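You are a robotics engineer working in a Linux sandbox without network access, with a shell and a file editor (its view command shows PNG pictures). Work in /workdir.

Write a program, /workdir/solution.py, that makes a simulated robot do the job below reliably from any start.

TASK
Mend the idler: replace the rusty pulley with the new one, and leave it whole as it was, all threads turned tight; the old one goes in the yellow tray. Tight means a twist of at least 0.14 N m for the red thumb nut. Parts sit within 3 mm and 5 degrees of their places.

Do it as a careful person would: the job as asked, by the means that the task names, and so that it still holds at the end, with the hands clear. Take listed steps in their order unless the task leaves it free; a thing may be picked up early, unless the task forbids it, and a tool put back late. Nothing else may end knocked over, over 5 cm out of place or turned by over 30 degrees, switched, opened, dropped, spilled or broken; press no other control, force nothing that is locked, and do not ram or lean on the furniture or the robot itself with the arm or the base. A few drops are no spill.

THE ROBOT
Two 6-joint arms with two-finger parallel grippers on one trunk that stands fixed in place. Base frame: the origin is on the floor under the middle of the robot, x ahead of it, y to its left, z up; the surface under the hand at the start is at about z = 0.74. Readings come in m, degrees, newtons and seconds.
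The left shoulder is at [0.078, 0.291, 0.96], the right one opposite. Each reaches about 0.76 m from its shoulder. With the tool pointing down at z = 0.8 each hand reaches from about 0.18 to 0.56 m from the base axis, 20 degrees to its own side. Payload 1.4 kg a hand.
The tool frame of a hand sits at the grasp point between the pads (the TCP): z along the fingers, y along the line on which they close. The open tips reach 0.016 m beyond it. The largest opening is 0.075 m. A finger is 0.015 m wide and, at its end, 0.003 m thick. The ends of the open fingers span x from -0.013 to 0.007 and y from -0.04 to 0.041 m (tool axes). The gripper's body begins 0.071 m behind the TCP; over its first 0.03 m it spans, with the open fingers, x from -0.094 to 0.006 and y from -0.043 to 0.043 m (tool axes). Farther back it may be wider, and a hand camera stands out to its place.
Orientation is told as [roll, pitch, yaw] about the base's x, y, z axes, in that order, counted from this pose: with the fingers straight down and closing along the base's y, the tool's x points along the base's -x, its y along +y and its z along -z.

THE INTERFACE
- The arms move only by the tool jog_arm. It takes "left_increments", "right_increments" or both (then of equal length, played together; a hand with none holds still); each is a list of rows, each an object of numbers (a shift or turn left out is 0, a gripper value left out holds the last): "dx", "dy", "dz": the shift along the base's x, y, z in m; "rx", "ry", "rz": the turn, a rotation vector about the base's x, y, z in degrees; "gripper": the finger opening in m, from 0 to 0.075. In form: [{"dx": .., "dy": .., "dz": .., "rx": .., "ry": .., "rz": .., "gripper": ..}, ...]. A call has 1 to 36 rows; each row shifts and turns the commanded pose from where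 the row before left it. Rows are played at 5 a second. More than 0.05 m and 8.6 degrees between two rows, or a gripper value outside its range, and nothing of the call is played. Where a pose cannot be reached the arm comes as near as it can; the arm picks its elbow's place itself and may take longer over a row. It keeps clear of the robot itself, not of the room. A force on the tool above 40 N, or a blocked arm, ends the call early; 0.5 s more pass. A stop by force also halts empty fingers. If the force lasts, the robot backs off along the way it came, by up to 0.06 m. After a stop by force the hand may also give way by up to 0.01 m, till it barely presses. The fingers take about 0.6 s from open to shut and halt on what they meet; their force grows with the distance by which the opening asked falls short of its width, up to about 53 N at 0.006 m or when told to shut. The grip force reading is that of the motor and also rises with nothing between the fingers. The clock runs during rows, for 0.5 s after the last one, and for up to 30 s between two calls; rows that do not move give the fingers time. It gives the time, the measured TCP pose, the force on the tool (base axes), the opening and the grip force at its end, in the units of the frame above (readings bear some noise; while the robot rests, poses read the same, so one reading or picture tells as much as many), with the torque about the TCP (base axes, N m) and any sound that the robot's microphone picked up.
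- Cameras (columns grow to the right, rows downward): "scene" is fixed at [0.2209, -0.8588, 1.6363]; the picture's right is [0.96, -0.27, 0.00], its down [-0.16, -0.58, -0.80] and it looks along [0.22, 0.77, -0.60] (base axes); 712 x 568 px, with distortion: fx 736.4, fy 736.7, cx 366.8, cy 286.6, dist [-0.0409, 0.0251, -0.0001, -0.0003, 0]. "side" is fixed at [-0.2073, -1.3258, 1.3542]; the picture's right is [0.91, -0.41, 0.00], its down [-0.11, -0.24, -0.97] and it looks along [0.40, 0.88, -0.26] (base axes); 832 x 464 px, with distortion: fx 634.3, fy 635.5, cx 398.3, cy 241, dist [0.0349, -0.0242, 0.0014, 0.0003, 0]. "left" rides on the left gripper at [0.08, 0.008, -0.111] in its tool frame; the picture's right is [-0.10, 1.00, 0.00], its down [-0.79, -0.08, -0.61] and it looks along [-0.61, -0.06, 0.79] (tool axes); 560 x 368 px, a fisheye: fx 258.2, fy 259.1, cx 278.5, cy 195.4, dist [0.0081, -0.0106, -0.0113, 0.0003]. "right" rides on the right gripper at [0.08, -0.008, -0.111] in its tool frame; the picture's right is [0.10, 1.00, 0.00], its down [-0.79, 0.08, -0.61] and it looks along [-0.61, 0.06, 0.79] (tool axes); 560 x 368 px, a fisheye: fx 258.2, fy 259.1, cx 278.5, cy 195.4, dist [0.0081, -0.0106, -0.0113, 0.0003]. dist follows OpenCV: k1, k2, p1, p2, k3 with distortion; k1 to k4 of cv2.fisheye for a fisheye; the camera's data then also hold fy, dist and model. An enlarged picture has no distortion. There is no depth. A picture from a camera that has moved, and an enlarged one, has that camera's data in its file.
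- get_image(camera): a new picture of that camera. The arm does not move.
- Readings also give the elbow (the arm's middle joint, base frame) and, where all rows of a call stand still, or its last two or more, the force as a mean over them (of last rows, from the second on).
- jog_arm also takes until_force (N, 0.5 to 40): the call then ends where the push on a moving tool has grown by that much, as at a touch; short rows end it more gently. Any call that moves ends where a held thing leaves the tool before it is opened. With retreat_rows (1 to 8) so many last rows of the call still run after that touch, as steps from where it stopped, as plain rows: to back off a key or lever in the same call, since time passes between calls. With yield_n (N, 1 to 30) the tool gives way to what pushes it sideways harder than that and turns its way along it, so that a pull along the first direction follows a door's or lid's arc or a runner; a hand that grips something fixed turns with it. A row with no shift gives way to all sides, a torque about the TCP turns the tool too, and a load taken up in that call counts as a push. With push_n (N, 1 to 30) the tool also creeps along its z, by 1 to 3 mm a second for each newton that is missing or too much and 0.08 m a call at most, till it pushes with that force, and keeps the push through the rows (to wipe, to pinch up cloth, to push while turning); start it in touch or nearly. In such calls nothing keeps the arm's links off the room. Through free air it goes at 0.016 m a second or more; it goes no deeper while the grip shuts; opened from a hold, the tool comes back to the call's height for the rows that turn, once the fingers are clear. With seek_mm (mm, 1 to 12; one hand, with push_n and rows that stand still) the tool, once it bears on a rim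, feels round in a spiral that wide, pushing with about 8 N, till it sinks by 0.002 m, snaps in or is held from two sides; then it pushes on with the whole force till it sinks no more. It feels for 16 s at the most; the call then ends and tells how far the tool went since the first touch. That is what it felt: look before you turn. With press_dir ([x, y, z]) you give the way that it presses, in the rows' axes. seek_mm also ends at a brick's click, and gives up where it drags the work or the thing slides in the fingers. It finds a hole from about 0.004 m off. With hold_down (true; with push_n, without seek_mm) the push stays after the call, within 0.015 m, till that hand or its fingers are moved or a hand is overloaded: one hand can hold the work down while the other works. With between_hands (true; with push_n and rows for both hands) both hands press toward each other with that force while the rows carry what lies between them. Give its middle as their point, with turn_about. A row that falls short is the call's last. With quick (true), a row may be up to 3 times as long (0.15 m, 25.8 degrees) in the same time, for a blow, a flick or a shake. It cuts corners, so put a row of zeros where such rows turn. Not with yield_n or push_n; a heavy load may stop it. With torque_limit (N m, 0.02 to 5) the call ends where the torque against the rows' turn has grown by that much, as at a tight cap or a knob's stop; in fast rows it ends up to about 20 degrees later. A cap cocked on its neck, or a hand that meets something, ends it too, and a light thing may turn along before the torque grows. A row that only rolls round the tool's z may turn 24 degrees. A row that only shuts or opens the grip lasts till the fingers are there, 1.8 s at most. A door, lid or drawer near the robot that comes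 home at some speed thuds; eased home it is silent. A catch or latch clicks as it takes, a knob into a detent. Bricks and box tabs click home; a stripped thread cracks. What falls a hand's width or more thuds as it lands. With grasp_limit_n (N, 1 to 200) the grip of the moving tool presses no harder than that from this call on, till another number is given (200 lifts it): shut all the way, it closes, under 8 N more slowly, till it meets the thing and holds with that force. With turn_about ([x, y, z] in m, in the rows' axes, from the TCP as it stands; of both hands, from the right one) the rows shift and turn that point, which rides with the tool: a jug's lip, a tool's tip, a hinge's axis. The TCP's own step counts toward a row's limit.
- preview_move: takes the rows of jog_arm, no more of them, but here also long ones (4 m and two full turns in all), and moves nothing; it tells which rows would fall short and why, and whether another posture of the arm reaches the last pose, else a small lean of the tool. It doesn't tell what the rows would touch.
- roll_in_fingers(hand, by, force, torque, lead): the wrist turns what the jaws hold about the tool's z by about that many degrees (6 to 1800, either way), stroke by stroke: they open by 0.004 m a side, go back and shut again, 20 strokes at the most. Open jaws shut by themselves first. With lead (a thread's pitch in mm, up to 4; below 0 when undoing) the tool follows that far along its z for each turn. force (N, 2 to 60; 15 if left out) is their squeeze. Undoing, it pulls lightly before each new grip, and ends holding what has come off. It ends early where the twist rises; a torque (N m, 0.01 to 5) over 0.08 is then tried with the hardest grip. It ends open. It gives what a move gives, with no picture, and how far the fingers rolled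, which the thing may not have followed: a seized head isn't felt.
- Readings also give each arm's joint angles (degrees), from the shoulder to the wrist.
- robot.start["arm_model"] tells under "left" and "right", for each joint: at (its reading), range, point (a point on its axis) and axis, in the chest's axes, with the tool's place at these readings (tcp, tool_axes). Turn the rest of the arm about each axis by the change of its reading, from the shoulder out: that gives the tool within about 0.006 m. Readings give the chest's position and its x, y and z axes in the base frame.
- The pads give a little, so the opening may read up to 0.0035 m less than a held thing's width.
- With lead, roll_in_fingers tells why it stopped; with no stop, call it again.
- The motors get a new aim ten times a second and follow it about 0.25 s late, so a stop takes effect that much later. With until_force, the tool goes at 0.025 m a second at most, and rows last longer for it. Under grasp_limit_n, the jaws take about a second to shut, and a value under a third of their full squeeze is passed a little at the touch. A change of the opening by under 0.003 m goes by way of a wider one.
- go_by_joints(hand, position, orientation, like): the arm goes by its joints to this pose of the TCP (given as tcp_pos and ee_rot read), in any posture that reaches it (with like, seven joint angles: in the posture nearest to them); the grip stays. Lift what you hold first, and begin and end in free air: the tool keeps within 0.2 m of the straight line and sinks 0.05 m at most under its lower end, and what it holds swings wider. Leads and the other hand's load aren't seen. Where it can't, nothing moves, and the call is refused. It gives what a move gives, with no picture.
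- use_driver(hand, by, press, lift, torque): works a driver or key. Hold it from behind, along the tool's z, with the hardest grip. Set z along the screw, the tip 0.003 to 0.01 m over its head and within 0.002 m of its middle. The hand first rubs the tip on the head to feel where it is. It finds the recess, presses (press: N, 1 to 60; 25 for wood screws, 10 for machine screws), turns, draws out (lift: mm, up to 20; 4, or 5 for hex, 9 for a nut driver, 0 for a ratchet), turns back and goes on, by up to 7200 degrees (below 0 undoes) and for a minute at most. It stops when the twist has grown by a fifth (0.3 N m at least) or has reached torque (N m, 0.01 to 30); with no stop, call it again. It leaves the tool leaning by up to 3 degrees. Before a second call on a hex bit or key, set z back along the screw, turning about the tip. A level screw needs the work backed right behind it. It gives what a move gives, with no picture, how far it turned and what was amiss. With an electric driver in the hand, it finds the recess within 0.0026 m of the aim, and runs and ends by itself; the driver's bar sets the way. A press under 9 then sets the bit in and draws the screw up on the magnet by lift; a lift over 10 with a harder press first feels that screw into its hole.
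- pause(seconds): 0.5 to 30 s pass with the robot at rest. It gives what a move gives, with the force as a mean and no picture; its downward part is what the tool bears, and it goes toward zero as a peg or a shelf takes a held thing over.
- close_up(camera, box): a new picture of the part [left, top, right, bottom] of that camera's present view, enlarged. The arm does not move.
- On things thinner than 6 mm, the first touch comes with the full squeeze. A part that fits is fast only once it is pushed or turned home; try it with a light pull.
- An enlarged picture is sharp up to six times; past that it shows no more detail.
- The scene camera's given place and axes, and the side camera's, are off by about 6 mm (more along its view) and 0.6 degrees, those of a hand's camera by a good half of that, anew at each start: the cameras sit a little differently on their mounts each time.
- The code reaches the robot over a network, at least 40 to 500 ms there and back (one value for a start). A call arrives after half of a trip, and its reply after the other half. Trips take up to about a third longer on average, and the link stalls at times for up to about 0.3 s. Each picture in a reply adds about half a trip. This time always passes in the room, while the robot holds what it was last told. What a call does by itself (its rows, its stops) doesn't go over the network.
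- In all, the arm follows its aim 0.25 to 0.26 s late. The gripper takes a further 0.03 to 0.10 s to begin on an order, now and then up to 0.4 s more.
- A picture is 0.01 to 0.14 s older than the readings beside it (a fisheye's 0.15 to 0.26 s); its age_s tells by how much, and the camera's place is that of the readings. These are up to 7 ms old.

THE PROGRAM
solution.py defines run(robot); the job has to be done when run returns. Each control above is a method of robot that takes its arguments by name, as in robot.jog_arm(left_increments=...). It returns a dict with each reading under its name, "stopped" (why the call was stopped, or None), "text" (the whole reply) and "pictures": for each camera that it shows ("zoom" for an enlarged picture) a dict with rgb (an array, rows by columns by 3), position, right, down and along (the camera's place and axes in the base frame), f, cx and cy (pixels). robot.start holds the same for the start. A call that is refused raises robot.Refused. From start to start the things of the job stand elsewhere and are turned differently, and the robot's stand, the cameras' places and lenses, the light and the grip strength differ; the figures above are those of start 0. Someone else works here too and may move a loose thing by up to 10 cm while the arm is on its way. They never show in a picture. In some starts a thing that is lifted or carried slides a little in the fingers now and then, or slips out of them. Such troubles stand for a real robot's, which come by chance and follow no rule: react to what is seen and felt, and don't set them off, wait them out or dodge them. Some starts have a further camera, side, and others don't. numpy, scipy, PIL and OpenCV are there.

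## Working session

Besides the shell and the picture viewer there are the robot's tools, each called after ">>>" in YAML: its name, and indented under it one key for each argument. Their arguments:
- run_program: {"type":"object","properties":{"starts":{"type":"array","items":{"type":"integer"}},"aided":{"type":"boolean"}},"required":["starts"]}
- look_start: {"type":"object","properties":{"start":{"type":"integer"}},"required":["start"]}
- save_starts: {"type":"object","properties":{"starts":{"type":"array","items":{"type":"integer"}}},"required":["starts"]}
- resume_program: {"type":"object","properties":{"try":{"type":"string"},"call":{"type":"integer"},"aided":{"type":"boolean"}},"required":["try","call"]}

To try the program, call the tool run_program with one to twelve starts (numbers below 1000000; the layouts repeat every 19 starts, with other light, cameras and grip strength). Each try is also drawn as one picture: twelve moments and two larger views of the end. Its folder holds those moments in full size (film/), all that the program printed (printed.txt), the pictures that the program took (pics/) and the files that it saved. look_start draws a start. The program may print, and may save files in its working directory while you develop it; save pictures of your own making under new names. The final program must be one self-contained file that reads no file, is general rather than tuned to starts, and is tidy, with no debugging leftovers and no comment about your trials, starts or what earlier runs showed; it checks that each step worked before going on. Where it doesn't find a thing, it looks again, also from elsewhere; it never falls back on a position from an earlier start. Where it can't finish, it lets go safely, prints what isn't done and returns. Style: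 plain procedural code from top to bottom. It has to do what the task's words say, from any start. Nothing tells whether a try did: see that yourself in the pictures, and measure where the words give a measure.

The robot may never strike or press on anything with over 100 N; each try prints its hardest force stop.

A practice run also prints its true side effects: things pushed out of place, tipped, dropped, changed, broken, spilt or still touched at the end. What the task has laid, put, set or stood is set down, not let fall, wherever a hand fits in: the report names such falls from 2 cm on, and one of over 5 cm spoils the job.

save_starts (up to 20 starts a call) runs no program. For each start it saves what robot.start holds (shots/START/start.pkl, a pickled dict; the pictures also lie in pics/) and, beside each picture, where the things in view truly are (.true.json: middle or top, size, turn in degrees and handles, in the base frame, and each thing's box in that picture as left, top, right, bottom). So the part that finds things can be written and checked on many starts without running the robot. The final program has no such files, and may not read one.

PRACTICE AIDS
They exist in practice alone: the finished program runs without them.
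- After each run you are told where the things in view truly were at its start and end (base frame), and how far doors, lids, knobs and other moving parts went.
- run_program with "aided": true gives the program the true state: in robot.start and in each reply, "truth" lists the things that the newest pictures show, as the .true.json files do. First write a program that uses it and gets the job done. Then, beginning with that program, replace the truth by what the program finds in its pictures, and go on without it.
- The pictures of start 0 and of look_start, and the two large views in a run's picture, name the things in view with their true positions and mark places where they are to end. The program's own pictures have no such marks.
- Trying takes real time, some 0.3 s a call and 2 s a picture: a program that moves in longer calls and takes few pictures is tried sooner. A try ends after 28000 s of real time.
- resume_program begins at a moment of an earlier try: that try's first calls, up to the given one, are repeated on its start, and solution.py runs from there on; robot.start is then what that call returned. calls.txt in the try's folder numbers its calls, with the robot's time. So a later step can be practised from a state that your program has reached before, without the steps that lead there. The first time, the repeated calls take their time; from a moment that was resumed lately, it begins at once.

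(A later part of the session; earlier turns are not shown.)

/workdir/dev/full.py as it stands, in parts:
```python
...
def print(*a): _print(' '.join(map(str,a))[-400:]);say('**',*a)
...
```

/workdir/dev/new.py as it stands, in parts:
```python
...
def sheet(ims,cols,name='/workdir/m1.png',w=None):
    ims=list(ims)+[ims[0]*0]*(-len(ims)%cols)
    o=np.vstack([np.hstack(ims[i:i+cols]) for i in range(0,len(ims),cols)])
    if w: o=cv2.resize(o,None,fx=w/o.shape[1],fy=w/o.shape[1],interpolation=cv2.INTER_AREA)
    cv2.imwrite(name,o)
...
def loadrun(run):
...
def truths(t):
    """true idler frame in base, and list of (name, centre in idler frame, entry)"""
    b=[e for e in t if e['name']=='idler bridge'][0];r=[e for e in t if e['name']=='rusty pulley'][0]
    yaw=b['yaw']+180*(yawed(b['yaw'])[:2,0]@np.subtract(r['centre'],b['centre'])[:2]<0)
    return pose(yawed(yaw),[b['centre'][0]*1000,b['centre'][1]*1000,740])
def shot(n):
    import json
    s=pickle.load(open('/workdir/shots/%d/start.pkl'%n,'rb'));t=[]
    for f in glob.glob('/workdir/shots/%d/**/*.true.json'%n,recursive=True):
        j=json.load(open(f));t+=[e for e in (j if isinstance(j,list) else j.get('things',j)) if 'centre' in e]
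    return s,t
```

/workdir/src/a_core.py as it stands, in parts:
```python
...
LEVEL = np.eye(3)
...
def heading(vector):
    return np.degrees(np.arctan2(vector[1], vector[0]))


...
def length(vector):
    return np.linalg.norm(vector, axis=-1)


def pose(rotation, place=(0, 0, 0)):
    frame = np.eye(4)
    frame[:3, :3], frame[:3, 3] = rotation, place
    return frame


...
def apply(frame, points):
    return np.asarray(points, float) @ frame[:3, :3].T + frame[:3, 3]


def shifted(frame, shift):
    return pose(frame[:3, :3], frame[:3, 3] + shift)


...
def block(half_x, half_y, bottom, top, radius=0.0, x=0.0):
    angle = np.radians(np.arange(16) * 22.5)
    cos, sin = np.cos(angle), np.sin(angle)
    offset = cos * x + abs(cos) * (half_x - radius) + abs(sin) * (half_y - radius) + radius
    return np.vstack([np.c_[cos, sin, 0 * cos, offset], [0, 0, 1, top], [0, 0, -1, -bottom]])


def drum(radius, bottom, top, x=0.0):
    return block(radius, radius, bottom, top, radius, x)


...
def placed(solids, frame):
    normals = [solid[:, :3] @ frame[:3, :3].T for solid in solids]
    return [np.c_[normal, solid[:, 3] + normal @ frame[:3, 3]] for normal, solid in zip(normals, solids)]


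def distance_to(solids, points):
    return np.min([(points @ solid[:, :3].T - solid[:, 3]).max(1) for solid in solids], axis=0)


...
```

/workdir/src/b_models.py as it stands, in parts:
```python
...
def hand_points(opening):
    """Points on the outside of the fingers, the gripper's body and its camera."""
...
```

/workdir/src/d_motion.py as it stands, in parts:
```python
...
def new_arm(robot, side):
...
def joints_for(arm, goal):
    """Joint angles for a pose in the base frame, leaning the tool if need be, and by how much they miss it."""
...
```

>>> run_program:
  starts: [52,0]
  aided: true

```text
start 52: the program ran to its end; ended at 57 s after 120 calls; force stops 0; side effects: none; picture: runs/017_start52/film.png
truly, at the start (base frame, m): pulley middle [0.474, 0.305, 0.747], turned -103.0 degrees; brass spacer middle [0.387, 0.288, 0.793], turned -45.0 degrees; pulley middle [0.43, 0.246, 0.793], turned -45.0 degrees; brass spacer middle [0.43, 0.246, 0.807], turned -45.0 degrees; idler bridge middle [0.409, 0.267, 0.819], turned -45.0 degrees; red thumb nut middle [0.387, 0.288, 0.83], turned -45.0 degrees; red thumb nut middle [0.43, 0.246, 0.83], turned -45.0 degrees; rusty pulley middle [0.387, 0.289, 0.807], turned -45.0 degrees; yellow tray top [0.239, 0.38, 0.744], turned -45.0 degrees; yellow tray middle [0.239, 0.38, 0.752], turned -45.0 degrees; leaflet middle [0.518, 0.54, 0.873], turned -35.0 degrees
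truly, at the end (base frame, m): pulley middle [0.474, 0.305, 0.747], turned -103.0 degrees; brass spacer middle [0.387, 0.288, 0.793], turned -45.0 degrees; pulley middle [0.43, 0.246, 0.793], turned -45.0 degrees; brass spacer middle [0.43, 0.246, 0.807], turned -45.0 degrees; idler bridge middle [0.409, 0.267, 0.819], turned -45.0 degrees; red thumb nut middle [0.387, 0.288, 0.83], turned -45.0 degrees; red thumb nut middle [0.43, 0.246, 0.83], turned -45.0 degrees; rusty pulley middle [0.387, 0.289, 0.807], turned -45.0 degrees; yellow tray top [0.239, 0.38, 0.744], turned -45.0 degrees; yellow tray middle [0.239, 0.38, 0.752], turned -45.0 degrees; leaflet middle [0.518, 0.54, 0.873], turned -35.0 degrees
{'stopped': None, 'text': "left hand would fall short: row 21, 22, 23, 24, 25, 26, 27, 28, 29, 30, 31 (row 21: the arm would meet the robot's body; short by 0.012 m and 0.0 degrees; no clear posture reaches the last pose from here)", 'left hand would fall short': "row 21, 22, 23, 24, 25, 26, 27, 28, 29, 30, 31 (row 21: the arm would meet the robot's body; short by 0.012 m and 0.0 degrees; no clear posture reaches the last pose from here)", 'truth': [{'name': 'pulley', 'centre': [0.474, 0.305, 0.747], 'size': [0.028, 0.028, 0.014], 'yaw': -103.0, 'tilt': 0, 'foot_top_z': [0.74, 0.754]}, {'name': 'brass spacer', 'centre': [0.387, 0.288, 0.793], 'size': [0.013, 0.013, 0.014], 'yaw': -45.0, 'tilt': 0, 'foot_top_z': [0.786, 0.8]}, {'name': 'pulley', 'centre': [0.43, 0.246, 0.793], 'size': [0.028, 0.028, 0.014], 'yaw': -45.0, 'tilt': 0, 'foot_top_z': [0.786, 0.8]}, {'name': 'brass spacer', 'centre': [0.43, 0.246, 0.807], 'size': [0.013, 0.013, 0.014], 'yaw': -45.0, 'tilt': 0, 'foot_top_z': [0.8, 0.814]}, {'name': 'idler bridge', 'centre': [0.409, 0.267, 0.819], 'size':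 [0.081, 0.021, 0.009], 'yaw': -45.0, 'tilt': 0, 'foot_top_z': [0.814, 0.823]}, {'name': 'red thumb nut', 'centre': [0.387, 0.288, 0.83], 'size': [0.024, 0.024, 0.014], 'yaw': -45.0, 'tilt': 0, 'foot_top_z': [0.823, 0.837]}, {'name': 'red thumb nut', 'centre': [0.43, 0.246, 0.83], 'size': [0.024, 0.024, 0.014], 'yaw': -45.0, 'tilt': 0, 'foot_top_z': [0.823, 0.837]}, {'name': 'rusty pulley', 'centre': [0.387, 0.289, 0.807], 'size': [0.028, 0.028, 0.014], 'yaw': -45.0, 'tilt': 0, 'foot_top_z': [0.8, 0.814]}, {'name': 'yellow tray', 'top': [0.239, 0.38, 0.744], 'size': [0.104, 0.084], 'yaw': -45.0}, {'name': 'yellow tray', 'centre': [0.239, 0.38, 0.752], 'size': [0.11, 0.09, 0.025], 'yaw': -45.0, 'tilt': 0, 'foot_top_z': [0.74, 0.765]}, {'name': 'leaflet', 'centre': [0.518, 0.54, 0.873], 'size': [0.42, 0.193, 0.265], 'yaw': -35.0, 'tilt': 0, 'foot_top_z': [0.74, 1.005]}]}
cpu 0 s, pics 0

start 0: the program ran to its end; ended at 7 s after 120 calls; force stops 0; side effects: none; picture: runs/017_start0/film.png
truly, at the start (base frame, m): pulley middle [0.339, 0.078, 0.747], turned 32.0 degrees; pulley middle [0.478, 0.02, 0.793], turned -90.0 degrees; brass spacer middle [0.478, 0.02, 0.807], turned -90.0 degrees; idler bridge middle [0.478, 0.05, 0.819], turned -90.0 degrees; red thumb nut middle [0.478, 0.08, 0.83], turned -90.0 degrees; red thumb nut middle [0.478, 0.02, 0.83], turned -90.0 degrees; rusty pulley middle [0.478, 0.08, 0.807], turned -90.0 degrees; yellow tray top [0.438, 0.25, 0.744], turned -90.0 degrees; yellow tray middle [0.438, 0.25, 0.752], turned -90.0 degrees
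truly, at the end (base frame, m): pulley middle [0.339, 0.078, 0.747], turned 32.0 degrees; pulley middle [0.478, 0.02, 0.793], turned -90.0 degrees; brass spacer middle [0.478, 0.02, 0.807], turned -90.0 degrees; idler bridge middle [0.478, 0.05, 0.819], turned -90.0 degrees; red thumb nut middle [0.478, 0.08, 0.83], turned -90.0 degrees; red thumb nut middle [0.478, 0.02, 0.83], turned -90.0 degrees; rusty pulley middle [0.478, 0.08, 0.807], turned -90.0 degrees; yellow tray top [0.438, 0.25, 0.744], turned -90.0 degrees; yellow tray middle [0.438, 0.25, 0.752], turned -90.0 degrees
{'stopped': None, 'text': 'left hand would fall short: row 1, 2, 3, 4, 5, 6, 7, 8, 9, 10, 11, 12, 13, 14, 15, 16, 17, 18, 19, 20, 21, 22, 23, 24, 25, 26, 27, 28, 29, 30, 31 (row 1: the arm would meet the other arm; short by 0.086 m and 23.0 degrees; no clear posture reaches the last pose from here)', 'left hand would fall short': 'row 1, 2, 3, 4, 5, 6, 7, 8, 9, 10, 11, 12, 13, 14, 15, 16, 17, 18, 19, 20, 21, 22, 23, 24, 25, 26, 27, 28, 29, 30, 31 (row 1: the arm would meet the other arm; short by 0.086 m and 23.0 degrees; no clear posture reaches the last pose from here)', 'truth': [{'name': 'pulley', 'centre': [0.339, 0.078, 0.747], 'size': [0.028, 0.028, 0.014], 'yaw': 32.0, 'tilt': 0, 'foot_top_z': [0.74, 0.754]}, {'name': 'pulley', 'centre': [0.478, 0.02, 0.793], 'size': [0.028, 0.028, 0.014], 'yaw': -90.0, 'tilt': 0, 'foot_top_z': [0.786, 0.8]}, {'name': 'brass spacer', 'centre': [0.478, 0.02, 0.807], 'size': [0.013, 0.013, 0.014], 'yaw': -90.0, 'tilt': 0, 'foot_top_z': [0.8, 0.814]}, {'name': 'idler bridge', 'centre': [0.478, 0.05, 0.819], 'size': [0.081, 0.021, 0.009], 'yaw': -90.0, 'tilt': 0, 'foot_top_z': [0.814, 0.823]}, {'name': 'red thumb nut', 'centre': [0.478, 0.08, 0.83], 'size':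 [0.024, 0.024, 0.014], 'yaw': -90.0, 'tilt': 0, 'foot_top_z': [0.823, 0.837]}, {'name': 'red thumb nut', 'centre': [0.478, 0.02, 0.83], 'size': [0.024, 0.024, 0.014], 'yaw': -90.0, 'tilt': 0, 'foot_top_z': [0.823, 0.837]}, {'name': 'rusty pulley', 'centre': [0.478, 0.08, 0.807], 'size': [0.028, 0.028, 0.014], 'yaw': -90.0, 'tilt': 0, 'foot_top_z': [0.8, 0.814]}, {'name': 'yellow tray', 'top': [0.438, 0.25, 0.744], 'size': [0.104, 0.084], 'yaw': -90.0}, {'name': 'yellow tray', 'centre': [0.438, 0.25, 0.752], 'size': [0.11, 0.09, 0.025], 'yaw': -90.0, 'tilt': 0, 'foot_top_z': [0.74, 0.765]}]}
cpu 0 s, pics 0
```

```bash
cd /workdir; cat > /tmp/q.py <<'EOF'
exec(open('/workdir/dev/new.py').read())
import re
for run,n in (('017_start52',14),('017_start0',0)):
    res=pickle.load(open('/workdir/runs/%s/res.pkl'%run,'rb'))
    s,t=shot(n)
    class R: start=s
    arm=new_arm(R,'left')
    print(run)
    for z,tilt,y,yaw,P,text in res:
        m=re.search(r"\(row (\d+): ([^;]*); short by ([\d.]+) m and ([\d.]+)",text)
        if not m: print(z,tilt,y,yaw,'ok',text[:30]);continue
        k=int(m[1])
        if k<3 or (run=='017_start0' and yaw): continue
        T=P[k-1];c=(T@arm.mount)[:3,3];j=joints_for(arm,T)[0]
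        print(z,tilt,y,yaw,'x',400-10*(k-3),m[2][-14:],m[3],'cam',c.round(0),'r%.0f'%length(c[:2]-[60,300]),'J',j.round(0))
EOF
python3 /tmp/q.py | awk 'NR<=125'
```

```text
017_start52
745 5 0 0 x 220 e robot's body 0.012 cam [179.  80. 863.] r250 J [ 62.  37. 109.  29.  90.   4.]
745 5 100 0 x 230 e robot's body 0.011 cam [175. 170. 863.] r173 J [ 49.  25. 131.  20.  90.   3.]
745 5 200 0 x 250 e robot's body 0.01 cam [175. 249. 863.] r126 J [ 28.  17. 143.  15.  90.  -0.]
745 5 300 0 x 260 e robot's body 0.011 cam [171. 308. 863.] r111 J [  0.  15. 146.  14.  90.  -0.]
745 5 400 0 x 260 e robot's body 0.005 cam [177. 366. 863.] r134 J [-27.  19. 140.  16.  90.   1.]
745 5 500 0 x 230 e robot's body 0.011 cam [163. 441. 863.] r174 J [-49.  25. 131.  20.  90.  -3.]
745 22 0 -60 x 250 e robot's body 0.008 cam [313. 102. 833.] r321 J [ 54.  31. 119.  20.  70. -62.]
745 22 0 -30 x 230 e robot's body 0.009 cam [233. 120. 833.] r250 J [ 59.  27. 128.   6.  79. -27.]
745 22 0 0 x 240 e robot's body 0.011 cam [183. 106. 833.] r230 J [ 59.  27. 128.   3.  91.   1.]
745 22 0 30 x 290 e robot's body 0.011 cam [188.  63. 833.] r269 J [ 54.  32. 119.   9. 100.  25.]
745 22 0 60 x 310 e robot's body 0.008 cam [190.   3. 833.] r324 J [ 53.  36. 111.  21. 108.  53.]
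745 22 100 -60 x 240 e robot's body 0.011 cam [282. 213. 833.] r239 J [ 43.  18. 141.  10.  70. -61.]
745 22 100 -30 x 230 e robot's body 0.012 cam [210. 219. 833.] r171 J [ 47.  14. 148.  -2.  79. -28.]
745 22 100 0 x 260 e robot's body 0.012 cam [183. 193. 833.] r164 J [ 45.  17. 145.  -4.  89.  -1.]
745 22 100 30 x 300 e robot's body 0.012 cam [187. 142. 833.] r203 J [ 42.  22. 136.   2.  99.  24.]
745 22 100 60 x 310 e robot's body 0.006 cam [191.  80. 833.] r256 J [ 42.  25. 130.  12. 108.  54.]
745 22 200 -60 x 230 e robot's body 0.009 cam [234. 320. 833.] r175 J [ 24.   6. 158.   6.  70. -62.]
745 22 200 -30 x 240 e robot's body 0.01 cam [183. 306. 833.] r123 J [ 25.   5. 161.  -4.  78. -30.]
745 22 200 0 x 290 e robot's body 0.011 cam [188. 263. 833.] r133 J [ 23.  12. 152.  -6.  88.  -4.]
745 22 200 30 x 310 e robot's body 0.008 cam [190. 204. 833.] r162 J [ 24.  15. 147.  -2. 100.  25.]
745 22 200 60 x 300 e robot's body 0.005 cam [194. 143. 833.] r206 J [ 27.  16. 144.   8. 109.  57.]
745 22 300 -60 x 240 e robot's body 0.005 cam [187. 408. 833.] r167 J [ -7.   3. 161.   7.  70. -65.]
745 22 300 -30 x 290 e robot's body 0.009 cam [190. 367. 833.] r147 J [ -3.   9. 155.  -3.  78. -31.]
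745 22 300 0 x 310 e robot's body 0.007 cam [190. 308. 833.] r130 J [ -0.  12. 152.  -6.  90.  -0.]
745 22 300 30 x 300 e robot's body 0.007 cam [192. 247. 833.] r142 J [  3.  11. 153.  -3. 102.  31.]
745 22 300 60 x 250 e robot's body 0.013 cam [183. 200. 833.] r158 J [  7.   5. 159.   7. 110.  65.]
745 22 400 -60 x 230 e robot's body 0.004 cam [133. 471. 833.] r186 J [-37.   7. 157.   8.  69. -68.]
745 22 400 -30 x 310 e robot's body 0.007 cam [190. 413. 833.] r173 J [-24.  15. 147.  -2.  80. -25.]
745 22 400 0 x 300 e robot's body 0.009 cam [190. 352. 833.] r140 J [-22.  13. 150.  -5.  92.   5.]
745 22 400 30 x 260 e robot's body 0.007 cam [189. 303. 833.] r129 J [-23.   8. 157.  -3. 102.  33.]
745 22 400 60 x 230 e robot's body 0.009 cam [217. 280. 833.] r158 J [-24.   6. 158.   6. 110.  62.]
745 22 500 -60 x 160 e robot's body 0.007 cam [ 45. 536. 833.] r237 J [-70.  13. 148.  16.  68. -83.]
745 22 500 -30 x 180 e robot's body 0.007 cam [ 63. 474. 833.] r174 J [-63.  11. 153.   1.  74. -45.]
745 22 500 0 x 280 e robot's body 0.006 cam [191. 419. 833.] r177 J [-42.  19. 141.  -2.  92.   4.]
745 22 500 30 x 220 e robot's body 0.008 cam [184. 385. 833.] r150 J [-49.  13. 150.  -3. 100.  26.]
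745 22 500 60 x 150 e robot's body 0.008 cam [176. 383. 833.] r142 J [-61.   8. 156.  -0. 105.  43.]
745 40 0 0 x 250 e robot's body 0.011 cam [181. 124. 793.] r214 J [ 58.  23. 146. -30.  90.  -0.]
745 40 100 0 x 280 e robot's body 0.008 cam [189. 208. 793.] r158 J [ 41.  17. 160. -36.  86.  -4.]
745 40 200 0 x 310 e robot's body 0.009 cam [189. 273. 793.] r132 J [ 19.  13. 166. -39.  85.  -7.]
745 40 300 0 x 330 e robot's body 0.008 cam [189. 308. 793.] r129 J [ -0.  13. 166. -40.  90.  -0.]
745 40 400 0 x 320 e robot's body 0.006 cam [191. 342. 793.] r137 J [-18.  14. 164. -38.  96.   7.]
745 40 500 0 x 290 e robot's body 0.011 cam [187. 403. 793.] r163 J [-39.  17. 158. -35.  95.   6.]
790 5 0 0 x 220 e robot's body 0.011 cam [179.  80. 908.] r250 J [ 62.  31. 107.  38.  90.   4.]
790 5 100 0 x 220 e robot's body 0.005 cam [165. 170. 908.] r167 J [ 51.  16. 129.  30.  90.   4.]
790 5 200 0 x 200 e robot's body 0.012 cam [125. 249. 908.] r83 J [ 34.  -1. 149.  27.  91.   7.]
790 5 300 0 x 220 e robot's body 0.011 cam [131. 308. 908.] r71 J [  0.  -3. 152.  27.  90.  -0.]
790 5 400 0 x 190 e robot's body 0.011 cam [107. 366. 908.] r81 J [-36.  -3. 151.  27.  89.  -8.]
790 5 500 0 ok every row is in reach
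790 22 0 0 x 230 e robot's body 0.013 cam [173. 106. 878.] r225 J [ 61.  18. 127.  13.  91.   3.]
790 22 100 0 x 230 e robot's body 0.01 cam [153. 193. 878.] r142 J [ 50.   3. 146.   9.  91.   3.]
790 22 200 0 x 230 e robot's body 0.008 cam [128. 263. 878.] r77 J [ 31. -13. 160.  11.  91.   3.]
790 22 300 0 x 250 e robot's body 0.008 cam [130. 308. 878.] r71 J [ -0. -15. 161.  11.  90.  -0.]
790 22 400 0 x 230 e robot's body 0.012 cam [120. 352. 878.] r79 J [-31. -13. 160.  11.  89.  -3.]
790 22 500 0 x 180 e robot's body 0.004 cam [ 91. 419. 878.] r123 J [-60.  -3. 152.  10.  85. -13.]
790 40 0 0 x 250 e robot's body 0.013 cam [181. 124. 838.] r214 J [ 58.  12. 145. -17.  90.  -0.]
790 40 100 0 x 280 e robot's body 0.007 cam [189. 208. 838.] r158 J [ 41.   1. 158. -19.  86.  -4.]
790 40 200 0 x 310 e robot's body 0.01 cam [189. 273. 838.] r132 J [ 19.  -5. 164. -18.  85.  -7.]
790 40 300 0 x 330 e robot's body 0.009 cam [189. 308. 838.] r129 J [ -0.  -5. 164. -19.  90.  -0.]
790 40 400 0 x 320 e robot's body 0.007 cam [191. 342. 838.] r137 J [-18.  -3. 162. -18.  96.   7.]
790 40 500 0 x 290 e robot's body 0.011 cam [187. 403. 838.] r163 J [-39.   3. 156. -19.  95.   6.]
860 5 0 0 x 200 e robot's body 0.01 cam [159.  80. 978.] r242 J [ 64.  22. 102.  51.  91.   7.]
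860 5 100 0 x 200 e robot's body 0.005 cam [145. 170. 978.] r155 J [ 54.   4. 124.  46.  91.   8.]
860 5 200 0 x 200 e robot's body 0.008 cam [125. 249. 978.] r83 J [ 34. -12. 139.  48.  91.   7.]
860 5 300 0 x 230 e robot's body 0.013 cam [141. 308. 978.] r81 J [  0. -12. 140.  48.  90.  -0.]
860 5 400 0 x 200 e robot's body 0.004 cam [117. 366. 978.] r87 J [-34. -12. 139.  48.  89.  -7.]
860 5 500 0 ok every row is in reach
860 22 0 -60 x 200 e robot's body 0.009 cam [263. 102. 948.] r283 J [ 62.  11. 117.  40.  72. -54.]
860 22 0 -30 x 210 e robot's body 0.004 cam [213. 120. 948.] r236 J [ 62.   9. 120.  31.  81. -24.]
860 22 0 0 x 200 e robot's body 0.008 cam [143. 106. 948.] r211 J [ 66.   7. 122.  29.  93.   7.]
860 22 0 30 x 190 e robot's body 0.004 cam [ 88.  63. 948.] r239 J [ 69.   8. 120.  35. 104.  40.]
860 22 0 60 x 170 e robot's body 0.007 cam [ 50.   3. 948.] r297 J [ 74.  12. 115.  48. 111.  75.]
860 22 100 -60 x 200 e robot's body 0.012 cam [242. 213. 948.] r202 J [ 50.  -8. 136.  39.  72. -54.]
860 22 100 -30 x 210 e robot's body 0.004 cam [190. 219. 948.] r153 J [ 51. -10. 138.  32.  81. -24.]
860 22 100 0 x 200 e robot's body 0.005 cam [123. 193. 948.] r125 J [ 56. -12. 140.  30.  94.   9.]
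860 22 100 30 x 180 e robot's body 0.007 cam [ 67. 142. 948.] r158 J [ 63. -12. 139.  37. 106.  45.]
860 22 100 60 x 180 e robot's body 0.005 cam [ 61.  80. 948.] r220 J [ 65.  -6. 134.  47. 112.  77.]
860 22 200 -60 x 210 e robot's body 0.004 cam [214. 320. 948.] r155 J [ 27. -23. 147.  46.  71. -59.]
860 22 200 -30 x 200 e robot's body 0.009 cam [143. 306. 948.] r83 J [ 32. -31. 151.  40.  81. -24.]
860 22 200 0 x 250 e robot's body 0.008 cam [148. 263. 948.] r95 J [ 28. -20. 146.  32.  90.  -0.]
860 22 200 30 x 170 e robot's body 0.007 cam [ 50. 204. 948.] r97 J [ 50. -35. 152.  49. 107.  50.]
860 22 200 60 x 190 e robot's body 0.007 cam [ 84. 143. 948.] r159 J [ 46. -24. 147.  53. 111.  77.]
860 22 300 -60 x 200 e robot's body 0.011 cam [147. 408. 948.] r139 J [ -9. -33. 151.  54.  69. -68.]
860 22 300 -30 x 200 e robot's body 0.004 cam [100. 367. 948.] r78 J [ -6. -40. 155.  48.  77. -34.]
860 22 300 0 x 270 e robot's body 0.012 cam [150. 308. 948.] r90 J [ -0. -22. 147.  33.  90.  -0.]
860 22 300 30 x 230 e robot's body 0.005 cam [122. 247. 948.] r81 J [  5. -31. 151.  42. 102.  33.]
860 22 300 60 x 200 e robot's body 0.011 cam [133. 200. 948.] r123 J [  9. -33. 151.  54. 110.  68.]
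860 22 400 -60 x 190 e robot's body 0.008 cam [ 93. 471. 948.] r174 J [-46. -24. 147.  53.  68. -77.]
860 22 400 -30 x 170 e robot's body 0.007 cam [ 50. 413. 948.] r113 J [-50. -35. 152.  49.  73. -50.]
860 22 400 0 x 250 e robot's body 0.007 cam [140. 352. 948.] r95 J [-28. -20. 146.  32.  90.  -0.]
860 22 400 30 x 220 e robot's body 0.008 cam [149. 303. 948.] r89 J [-28. -26. 149.  38. 101.  27.]
860 22 400 60 x 210 e robot's body 0.004 cam [197. 280. 948.] r138 J [-27. -23. 147.  46. 109.  59.]
860 22 500 -60 ok every row is in reach
860 22 500 -30 ok every row is in reach
860 22 500 0 ok every row is in reach
860 22 500 30 x 130 e robot's body 0.007 cam [ 94. 385. 948.] r92 J [-70. -21. 146.  33.  92.   6.]
860 22 500 60 ok every row is in reach
860 40 0 0 x 200 e robot's body 0.008 cam [131. 124. 908.] r190 J [ 67.  -6. 142.   4.  96.   7.]
860 40 100 0 x 200 e robot's body 0.004 cam [109. 208. 908.] r104 J [ 59. -30. 158.  13.  98.  10.]
860 40 200 0 x 260 e robot's body 0.005 cam [139. 273. 908.] r83 J [ 26. -38. 161.  18.  89.  -1.]
860 40 300 0 x 280 e robot's body 0.008 cam [139. 308. 908.] r79 J [ -0. -40. 161.  19.  90.  -0.]
860 40 400 0 x 260 e robot's body 0.004 cam [131. 342. 908.] r82 J [-26. -38. 161.  18.  91.   1.]
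860 40 500 0 ok every row is in reach
940 5 100 0 ok every row is in reach
940 5 200 0 ok every row is in reach
940 5 300 0 x 170 e robot's body 0.004 cam [  81.  308. 1058.] r22 J [  0. -31. 132.  74.  90.  -0.]
940 5 400 0 ok every row is in reach
940 5 500 0 ok every row is in reach
940 22 0 0 ok every row is in reach
940 22 100 0 ok every row is in reach
940 22 200 0 ok every row is in reach
940 22 300 0 x 230 e robot's body 0.006 cam [ 110.  308. 1028.] r51 J [ -0. -35. 135.  59.  90.  -0.]
940 22 400 0 ok every row is in reach
940 22 500 0 ok every row is in reach
940 40 0 0 ok every row is in reach
940 40 100 0 ok every row is in reach
940 40 200 0 x 260 e robot's body 0.012 cam [139. 273. 988.] r83 J [ 26. -42. 143.  39.  89.  -1.]
940 40 300 0 x 290 e robot's body 0.006 cam [149. 308. 988.] r89 J [ -0. -40. 143.  37.  90.  -0.]
940 40 400 0 x 260 e robot's body 0.012 cam [131. 342. 988.] r82 J [-26. -42. 143.  39.  91.   1.]
940 40 500 0 ok every row is in reach
017_start0
745 5 100 0 x 230 e robot's body 0.011 cam [174. 170. 863.] r173 J [ 49.  25. 131.  20.  90.   3.]
745 5 200 0 x 250 e robot's body 0.011 cam [175. 248. 863.] r126 J [ 28.  17. 143.  15.  90.   0.]
745 5 300 0 x 260 e robot's body 0.012 cam [171. 307. 863.] r111 J [ -0.  15. 146.  14.  90.   0.]
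745 5 400 0 x 260 e robot's body 0.005 cam [178. 365. 863.] r135 J [-27.  19. 140.  16.  90.   1.]
```

```bash
cd /workdir; cat > /tmp/q2.py <<'EOF'
exec(open('/workdir/dev/new.py').read())
import collections,re
C=collections.Counter()
for run in sorted(glob.glob('/workdir/runs/01[456]_*')):
    L,P=loadrun(run)
    for e in L:
        if 'r' in e:
            for l in e['r']['text'].split('\n'):
                if not l.startswith(('left_','right_','time_s','chest','truth','stops so')) and 'joints allow' not in l:
                    C[re.sub(r'[-\d.]+','#',l)[:170]]+=1
                    if ('reach' in l and '52' not in run) or 'sound' in l or 'heard' in l: print(run[-11:],e['call'],l[:170])
for k,v in C.most_common(): print(v,k)
EOF
python3 /tmp/q2.py
cat > /tmp/q.py <<'EOF'
exec(open('/workdir/dev/new.py').read())
import re
res=pickle.load(open('/workdir/runs/017_start52/res.pkl','rb'))
s,t=shot(14)
class R: start=s
arm=new_arm(R,'left');H=hand_points(75)
D=[]
for z,tilt,y,yaw,P,text in res:
    m=re.search(r"\(row (\d+): ([^;]*); short by ([\d.]+) m and ([\d.]+)",text)
    if m and int(m[1])>=3: D.append((z,tilt,y,yaw,shifted(P[int(m[1])],[1000*float(m[3]),0,0])))
def dist(x,T):
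    p=apply(T,H);beam=block(x[0],x[1],700,x[2]);col=placed([drum(x[3],700,x[4])],pose(LEVEL,[60,300,0]))
    return distance_to([beam],p).min(),distance_to(col,p).min()
f=lambda x:[min(dist(x,d[4])) for d in D]
r=least_squares(f,[170,430,870,70,1000],loss='soft_l1',f_scale=3,diff_step=1e-3);print(r.x)
for d,e in zip(D,r.fun):
    if abs(e)>7: print(d[:4],d[4][:3,3].round(),np.round(dist(r.x,d[4])))
EOF
python3 /tmp/q.py
```

```text
016_start51 101 heard: thud
857 # times; it has an f, cx and cy of its own
420 the left forearm leant on something, up to # N
420 head pan, tilt: [#, #]
420 hardest press of base, trunk or arm so far: # N
94 taken
13 left hand out of reach, approached as far as the arm can: row # (row #: the arm would meet the robot's body; short by # m and # degrees)
6 stopped in row # (left hand): the force on the tool passed its limit at # N (the readings are from after the stop); the commanded pose is now the measured one
1 heard: thud
1 left hand out of reach, approached as far as the arm can: row # (row #: joint # at its end (# is at the shoulder); short by # m and # degrees)
[173.49 430.07 857.58  72.   999.03]
(745, 5, 0, 0) [223.  -2. 759.] [-20. 159.]
(745, 5, 100, 0) [232.  99. 759.] [-20.  85.]
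(745, 5, 200, 0) [252. 199. 759.] [-20.  36.]
(745, 5, 300, 0) [263. 300. 759.] [-18.  24.]
(745, 5, 400, 0) [257. 401. 759.] [-20.  40.]
(745, 5, 500, 0) [232. 501. 759.] [-9. 85.]
(745, 22, 0, -60) [249.   2. 760.] [  8. 209.]
(745, 22, 0, -30) [229.   2. 760.] [  9. 149.]
(745, 22, 0, 0) [240.   2. 760.] [-23. 146.]
(745, 22, 0, 30) [289.   1. 760.] [ -7. 179.]
(745, 22, 100, -60) [242. 102. 760.] [  8. 131.]
(745, 22, 100, 0) [260. 102. 760.] [-18.  83.]
(745, 22, 200, -60) [229. 202. 760.] [ 9. 64.]
(745, 22, 200, -30) [239. 202. 760.] [-24.  18.]
(745, 22, 200, 0) [289. 201. 760.] [-7. 50.]
(745, 22, 300, -60) [234. 302. 760.] [-25.  47.]
(745, 22, 300, -30) [287. 301. 760.] [-8. 41.]
(745, 22, 300, 60) [252. 298. 760.] [-7. 65.]
(745, 22, 400, 30) [256. 398. 760.] [-7. 34.]
(745, 22, 400, 60) [229. 398. 760.] [ 9. 64.]
(745, 22, 500, -60) [155. 501. 760.] [ 18. 100.]
(745, 22, 500, -30) [175. 499. 760.] [ 8. 66.]
(745, 22, 500, 30) [217. 498. 760.] [-12.  59.]
(745, 22, 500, 60) [149. 498. 760.] [-25.  47.]
(745, 40, 0, 0) [247.   6. 760.] [-20. 139.]
(745, 40, 100, 0) [273. 105. 760.] [-11.  83.]
(745, 40, 300, 0) [321. 300. 760.] [14. 56.]
(790, 5, 300, 0) [223. 300. 804.] [ 25. -16.]
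(790, 5, 400, 0) [193. 401. 804.] [ -4. -16.]
(790, 22, 0, 0) [232.   2. 805.] [ -9. 142.]
(790, 22, 100, 0) [228. 102. 805.] [-9. 61.]
(790, 22, 200, 0) [226. 201. 805.] [-9. -6.]
(790, 22, 300, 0) [245. 300. 805.] [ -9. -12.]
(790, 22, 400, 0) [230. 399. 805.] [-9. -2.]
(790, 22, 500, 0) [172. 498. 805.] [-9. 28.]
(790, 40, 0, 0) [249.   6. 805.] [-18. 140.]
(790, 40, 100, 0) [272. 105. 805.] [-12.  82.]
(790, 40, 300, 0) [322. 300. 805.] [15. 57.]
(790, 40, 400, 0) [311. 397. 805.] [ 8. 62.]
(860, 5, 200, 0) [200. 199. 874.] [  3. -10.]
(860, 5, 400, 0) [196. 401. 874.] [  2. -13.]
(860, 22, 200, -30) [198. 202. 875.] [  1. -23.]
(860, 22, 200, 0) [246. 201. 875.] [37. 12.]
(860, 22, 300, -30) [192. 301. 875.] [  1. -34.]
(860, 22, 300, 0) [269. 300. 875.] [61. 12.]
(860, 22, 300, 30) [223. 299. 875.] [ 21. -15.]
(860, 22, 400, 0) [245. 399. 875.] [37. 11.]
(860, 22, 500, 30) [126. 498. 875.] [41.  9.]
(940, 5, 300, 0) [166. 300. 954.] [81. 21.]
(940, 40, 200, 0) [256. 203. 955.] [81. 12.]
(940, 40, 300, 0) [279. 300. 955.] [98. 14.]
(940, 40, 400, 0) [256. 397. 955.] [81. 12.]
```

```bash
cd /workdir; cat > /tmp/q2.py <<'EOF'
exec(open('/workdir/dev/new.py').read())
for run in sorted(glob.glob('/workdir/runs/0*_*')):
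    try: L,P=loadrun(run)
    except Exception: continue
    last=None
    for e in L:
        if 'r' in e and 'text' in e['r']:
            l=[l for l in e['r']['text'].split('\n') if 'leant' in l or 'hardest press' in l or 'head pan' in l or 'at its end' in l]
            if l and l!=last: print(run[-11:],e['call'],l);last=l
EOF
python3 /tmp/q2.py
```

```text
Traceback (most recent call last):
  File "/tmp/q2.py", line 9, in <module>
    if l and l!=last: print(run[-11:],e['call'],l);last=l
                                      ~^^^^^^^^
KeyError: 'call'
```

```bash
cd /workdir; sed -i "s/e\['call'\]/e.get('call')/" /tmp/q2.py; python3 /tmp/q2.py | cut -c1-250 | head -30
```

```text
/006_start4 None ['the left forearm leant on something, up to 35 N', 'hardest press of base, trunk or arm so far: 35 N']
/006_start4 None ['the left forearm leant on something, up to 32 N', 'hardest press of base, trunk or arm so far: 35 N']
/006_start4 None ['the left forearm leant on something, up to 34 N', 'hardest press of base, trunk or arm so far: 35 N']
/006_start4 None ['the left forearm leant on something, up to 33 N', 'hardest press of base, trunk or arm so far: 35 N']
/006_start4 None ['the left forearm leant on something, up to 32 N', 'hardest press of base, trunk or arm so far: 35 N']
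/006_start4 None ['the left forearm leant on something, up to 33 N', 'hardest press of base, trunk or arm so far: 35 N']
/006_start4 None ['the left forearm leant on something, up to 32 N', 'hardest press of base, trunk or arm so far: 35 N']
/006_start4 None ['the left forearm leant on something, up to 33 N', 'hardest press of base, trunk or arm so far: 35 N']
/006_start4 None ['the left forearm leant on something, up to 31 N', 'hardest press of base, trunk or arm so far: 35 N']
/006_start4 None ['the left forearm leant on something, up to 32 N', 'hardest press of base, trunk or arm so far: 35 N']
/006_start4 None ['the left forearm leant on something, up to 33 N', 'hardest press of base, trunk or arm so far: 35 N']
/006_start4 None ['the left forearm leant on something, up to 32 N', 'hardest press of base, trunk or arm so far: 35 N']
/006_start4 None ['the left forearm leant on something, up to 33 N', 'hardest press of base, trunk or arm so far: 35 N']
/006_start4 None ['the left forearm leant on something, up to 32 N', 'hardest press of base, trunk or arm so far: 35 N']
/006_start4 None ['the left forearm leant on something, up to 31 N', 'hardest press of base, trunk or arm so far: 35 N']
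/006_start4 None ['the left forearm leant on something, up to 33 N', 'hardest press of base, trunk or arm so far: 35 N']
/006_start4 None ['the left forearm leant on something, up to 32 N', 'hardest press of base, trunk or arm so far: 35 N']
/006_start4 None ['the left forearm leant on something, up to 33 N', 'hardest press of base, trunk or arm so far: 35 N']
/006_start4 None ['the left forearm leant on something, up to 32 N', 'hardest press of base, trunk or arm so far: 35 N']
/006_start4 None ['the left forearm leant on something, up to 31 N', 'hardest press of base, trunk or arm so far: 35 N']
/006_start4 None ['the left forearm leant on something, up to 32 N', 'hardest press of base, trunk or arm so far: 35 N']
013_start36 1 ['the left forearm leant on something, up to 31 N', 'hardest press of base, trunk or arm so far: 31 N']
013_start36 2 ['the left forearm leant on something, up to 30 N', 'hardest press of base, trunk or arm so far: 31 N']
013_start36 4 ['the left forearm leant on something, up to 29 N', 'hardest press of base, trunk or arm so far: 31 N']
013_start36 12 ['the left forearm leant on something, up to 30 N', 'hardest press of base, trunk or arm so far: 31 N']
013_start36 14 ['the left forearm leant on something, up to 29 N', 'hardest press of base, trunk or arm so far: 31 N']
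013_start36 22 ['the left forearm leant on something, up to 31 N', 'hardest press of base, trunk or arm so far: 31 N']
013_start36 24 ['the left forearm leant on something, up to 29 N', 'hardest press of base, trunk or arm so far: 31 N']
013_start36 26 ['the left forearm leant on something, up to 28 N', 'hardest press of base, trunk or arm so far: 31 N']
016_start52 280 ['left hand out of reach, approached as far as the arm can: row 10 (row 10: joint 4 at its end (1 is at the shoulder); short by 0.004 m and 1.0 degrees)']Traceback (most recent call last):
  File "/tmp/q2.py", line 9, in <module>
    if l and l!=last: print(run[-11:],e.get('call'),l);last=l
                      ~~~~~^^^^^^^^^^^^^^^^^^^^^^^^^^^
BrokenPipeError: [Errno 32] Broken pipe
```

```bash
cd /workdir; python3 /tmp/q2.py | cut -c1-250 | tail -n +31 | awk '{k=$1; c[k]++; if(c[k]<=4)print}'; cat > /tmp/q.py <<'EOF'
exec(open('/workdir/dev/new.py').read())
for run in ('013_start36','016_start55'):
    L,P=loadrun('/workdir/runs/'+run)
    print([e['r']['text'] for e in L if 'r' in e][0][:1500])
EOF
python3 /tmp/q.py
```

```text
016_start55 1 ['the left forearm leant on something, up to 34 N', 'head pan, tilt: [-13.9, 58.8]', 'hardest press of base, trunk or arm so far: 34 N']
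016_start55 2 ['the left forearm leant on something, up to 32 N', 'head pan, tilt: [-13.9, 58.8]', 'hardest press of base, trunk or arm so far: 34 N']
016_start55 4 ['the left forearm leant on something, up to 30 N', 'head pan, tilt: [-13.9, 58.8]', 'hardest press of base, trunk or arm so far: 34 N']
016_start55 12 ['the left forearm leant on something, up to 31 N', 'head pan, tilt: [-13.9, 58.8]', 'hardest press of base, trunk or arm so far: 34 N']
017_start52 103 ['left hand would fall short: row 2 (row 2: joint 4 at its end (1 is at the shoulder); short by 0.01 m and 0.0 degrees; another posture of the arm reaches the last pose)']
time_s: 3.0
left_tcp_pos: [0.2462, 0.3895, 1.003]
left_ee_rot: [-1.3, 1.1, -1.3]
left_ft_force: [0.4, -21.5, -1.1]
left_wrist_torque: [0.02, 0.32, -0.05]
left_grip_width: 0.0752
left_gripper_force: 0.0
left_joint angles: [-21.5, -4.1, 0.0, 103.5, 82.1, 89.2, -22.9]
left_elbow: [0.0615, 0.3003, 1.2231]
right_tcp_pos: [0.3354, -0.2849, 0.9976]
right_ee_rot: [0.2, -0.1, 0.0]
right_ft_force: [0.8, 0.8, 0.4]
right_wrist_torque: [0.02, 0.01, 0.0]
right_grip_width: 0.0752
right_gripper_force: 0.0
right_joint angles: [2.6, 10.4, 0.0, 89.1, 80.4, 89.8, 2.6]
right_elbow: [0.1296, -0.296, 1.2204]
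left joints allow a turn about the tool's z of: [100.0, -150.0]
the left forearm leant on something, up to 31 N
chest position: [0.0, -0.001, 0.9599]
chest axes: [[1.0, 0.0, 0.0], [0.0, 1.0, 0.0012], [0.0, -0.0012, 1.0]]
hardest press of base, trunk or arm so far: 31 N
time_s: 3.4
left_tcp_pos: [0.2447, 0.3896, 1.0029]
left_ee_rot: [-1.3, 1.0, -1.6]
left_ft_force: [1.0, -23.4, 0.5]
left_wrist_torque: [-0.07, 0.22, -0.08]
left_grip_width: 0.0751
left_gripper_force: 0.0
left_joint angles: [-21.7, -4.5, 0.0, 103.9, 82.0, 89.2, -23.2]
left_elbow: [0.0584, 0.2984, 1.225]
right_tcp_pos: [0.3212, -0.2298, 0.9977]
right_ee_rot: [0.2, 0.0, 0.0]
right_ft_force: [0.4, -0.2, -0.3]
right_wrist_torque: [0.01, -0.01, 0.01]
right_grip_width: 0.0748
right_gripper_force: 0.0
right_joint angles: [12.9, 9.0, 0.0, 90.9, 80.1, 89.8, 12.8]
right_elbow: [0.1208, -0.2864, 1.2219]
left joints allow a turn about the tool's z of: [100.0, -150.0]
the left forearm leant on something, up to 34 N
chest position: [0.0, -0.001, 0.9602]
chest axes: [[1.0, 0.0, 0.0], [0.0, 1.0, 0.0012], [0.0, -0.0012, 1.0]]
head pan, tilt: [-13.9, 58.8]
hardest press of base, trunk or arm so far: 34 N
```

```bash
cd /workdir; cat > /tmp/q.py <<'EOF'
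exec(open('/workdir/dev/new.py').read())
ims=[]
for n in (17,4):
    s,t=shot(n)
    for c in ('scene','side','left'):
        if c in s['pictures']: ims.append(cv2.resize(s['pictures'][c]['rgb'][...,::-1],(500,380)))
        else: ims.append(np.zeros((380,500,3),'u1'))
ims+= [cv2.resize(cv2.imread(f),(500,380)) for f in sorted(glob.glob('/workdir/runs/016_start55/film/*'))[1:4]]
sheet(ims,3)
for n in range(19):
    s,t=shot(n);b=truths(t);tr=[e for e in t if e['name']=='yellow tray'][0];print(n,b[:2,3],round(heading(b[:,0])),'L',s['left_tcp_pos'],'R',s['right_tcp_pos'],list(s['pictures']),[k for k in s if 'head' in k])
EOF
python3 /tmp/q.py
```

```text
0 [478.  50.] 90 L [0.2916, 0.1616, 0.9979] R [0.2627, -0.076, 0.9977] ['scene', 'right', 'left', 'side'] []
1 [478.  50.] 90 L [0.2859, 0.1738, 0.9977] R [0.2624, -0.0773, 1.0266] ['scene', 'right', 'left', 'side'] []
2 [478. -50.] 90 L [0.265, 0.072, 0.9974] R [0.2938, -0.1608, 0.9977] ['scene', 'right', 'left', 'side'] []
3 [478.  50.] 90 L [0.2959, 0.1531, 0.9979] R [0.3119, -0.1199, 0.9974] ['scene', 'right', 'left', 'side'] []
4 [ 478. -100.] 90 L [0.2718, 0.0315, 0.9977] R [0.3317, -0.214, 0.9978] ['scene', 'right', 'left', 'side'] []
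5 [478. -50.] 90 L [0.3121, 0.1206, 0.9975] R [0.2933, -0.16, 1.0198] ['scene', 'right', 'left', 'side'] []
6 [478.  50.] 90 L [0.3124, 0.2405, 0.9977] R [0.2857, -0.4228, 0.9966] ['scene', 'right', 'left', 'side'] []
7 [478. 100.] 90 L [0.3255, 0.223, 0.9977] R [0.2635, -0.0717, 1.0183] ['scene', 'right', 'left', 'side'] []
8 [528. 100.] 90 L [0.311, 0.2436, 1.0322] R [0.272, -0.0208, 0.9978] ['scene', 'right', 'left', 'side'] []
9 [478.  50.] 90 L [0.2966, 0.1542, 0.9976] R [0.2828, -0.4282, 0.9958] ['scene', 'right', 'left', 'side'] []
10 [478.   0.] 90 L [0.3075, 0.1312, 0.9978] R [0.2679, -0.4498, 0.9962] ['scene', 'right', 'left', 'side'] []
11 [478. -50.] 90 L [0.2834, 0.4255, 0.9954] R [0.2891, -0.1671, 0.9975] ['scene', 'right', 'left', 'side'] []
12 [478. -50.] 90 L [0.2619, 0.0737, 0.9979] R [0.2998, -0.1469, 0.9979] ['scene', 'right', 'left', 'side'] []
13 [478.   0.] 90 L [0.3009, 0.145, 0.9978] R [0.259, -0.0875, 0.9976] ['scene', 'right', 'left', 'side'] []
14 [409. 267.] 135 L [0.3124, 0.3585, 0.9978] R [0.2768, 0.0091, 0.9974] ['scene', 'right', 'left', 'side'] []
15 [478. -50.] 90 L [0.2983, 0.1501, 0.9979] R [0.2589, -0.4645, 0.9984] ['scene', 'right', 'left', 'side'] []
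16 [478.  50.] 90 L [0.2884, 0.1702, 0.9973] R [0.2585, -0.0887, 0.9977] ['scene', 'right', 'left', 'side'] []
17 [ 478. -100.] 90 L [0.2681, 0.0561, 0.9977] R [0.3289, -0.2182, 0.9978] ['scene', 'right', 'left', 'side'] []
18 [ 478. -100.] 90 L [0.2697, 0.047, 0.9975] R [0.3162, -0.2358, 0.9978] ['scene', 'right', 'left', 'side'] []
```

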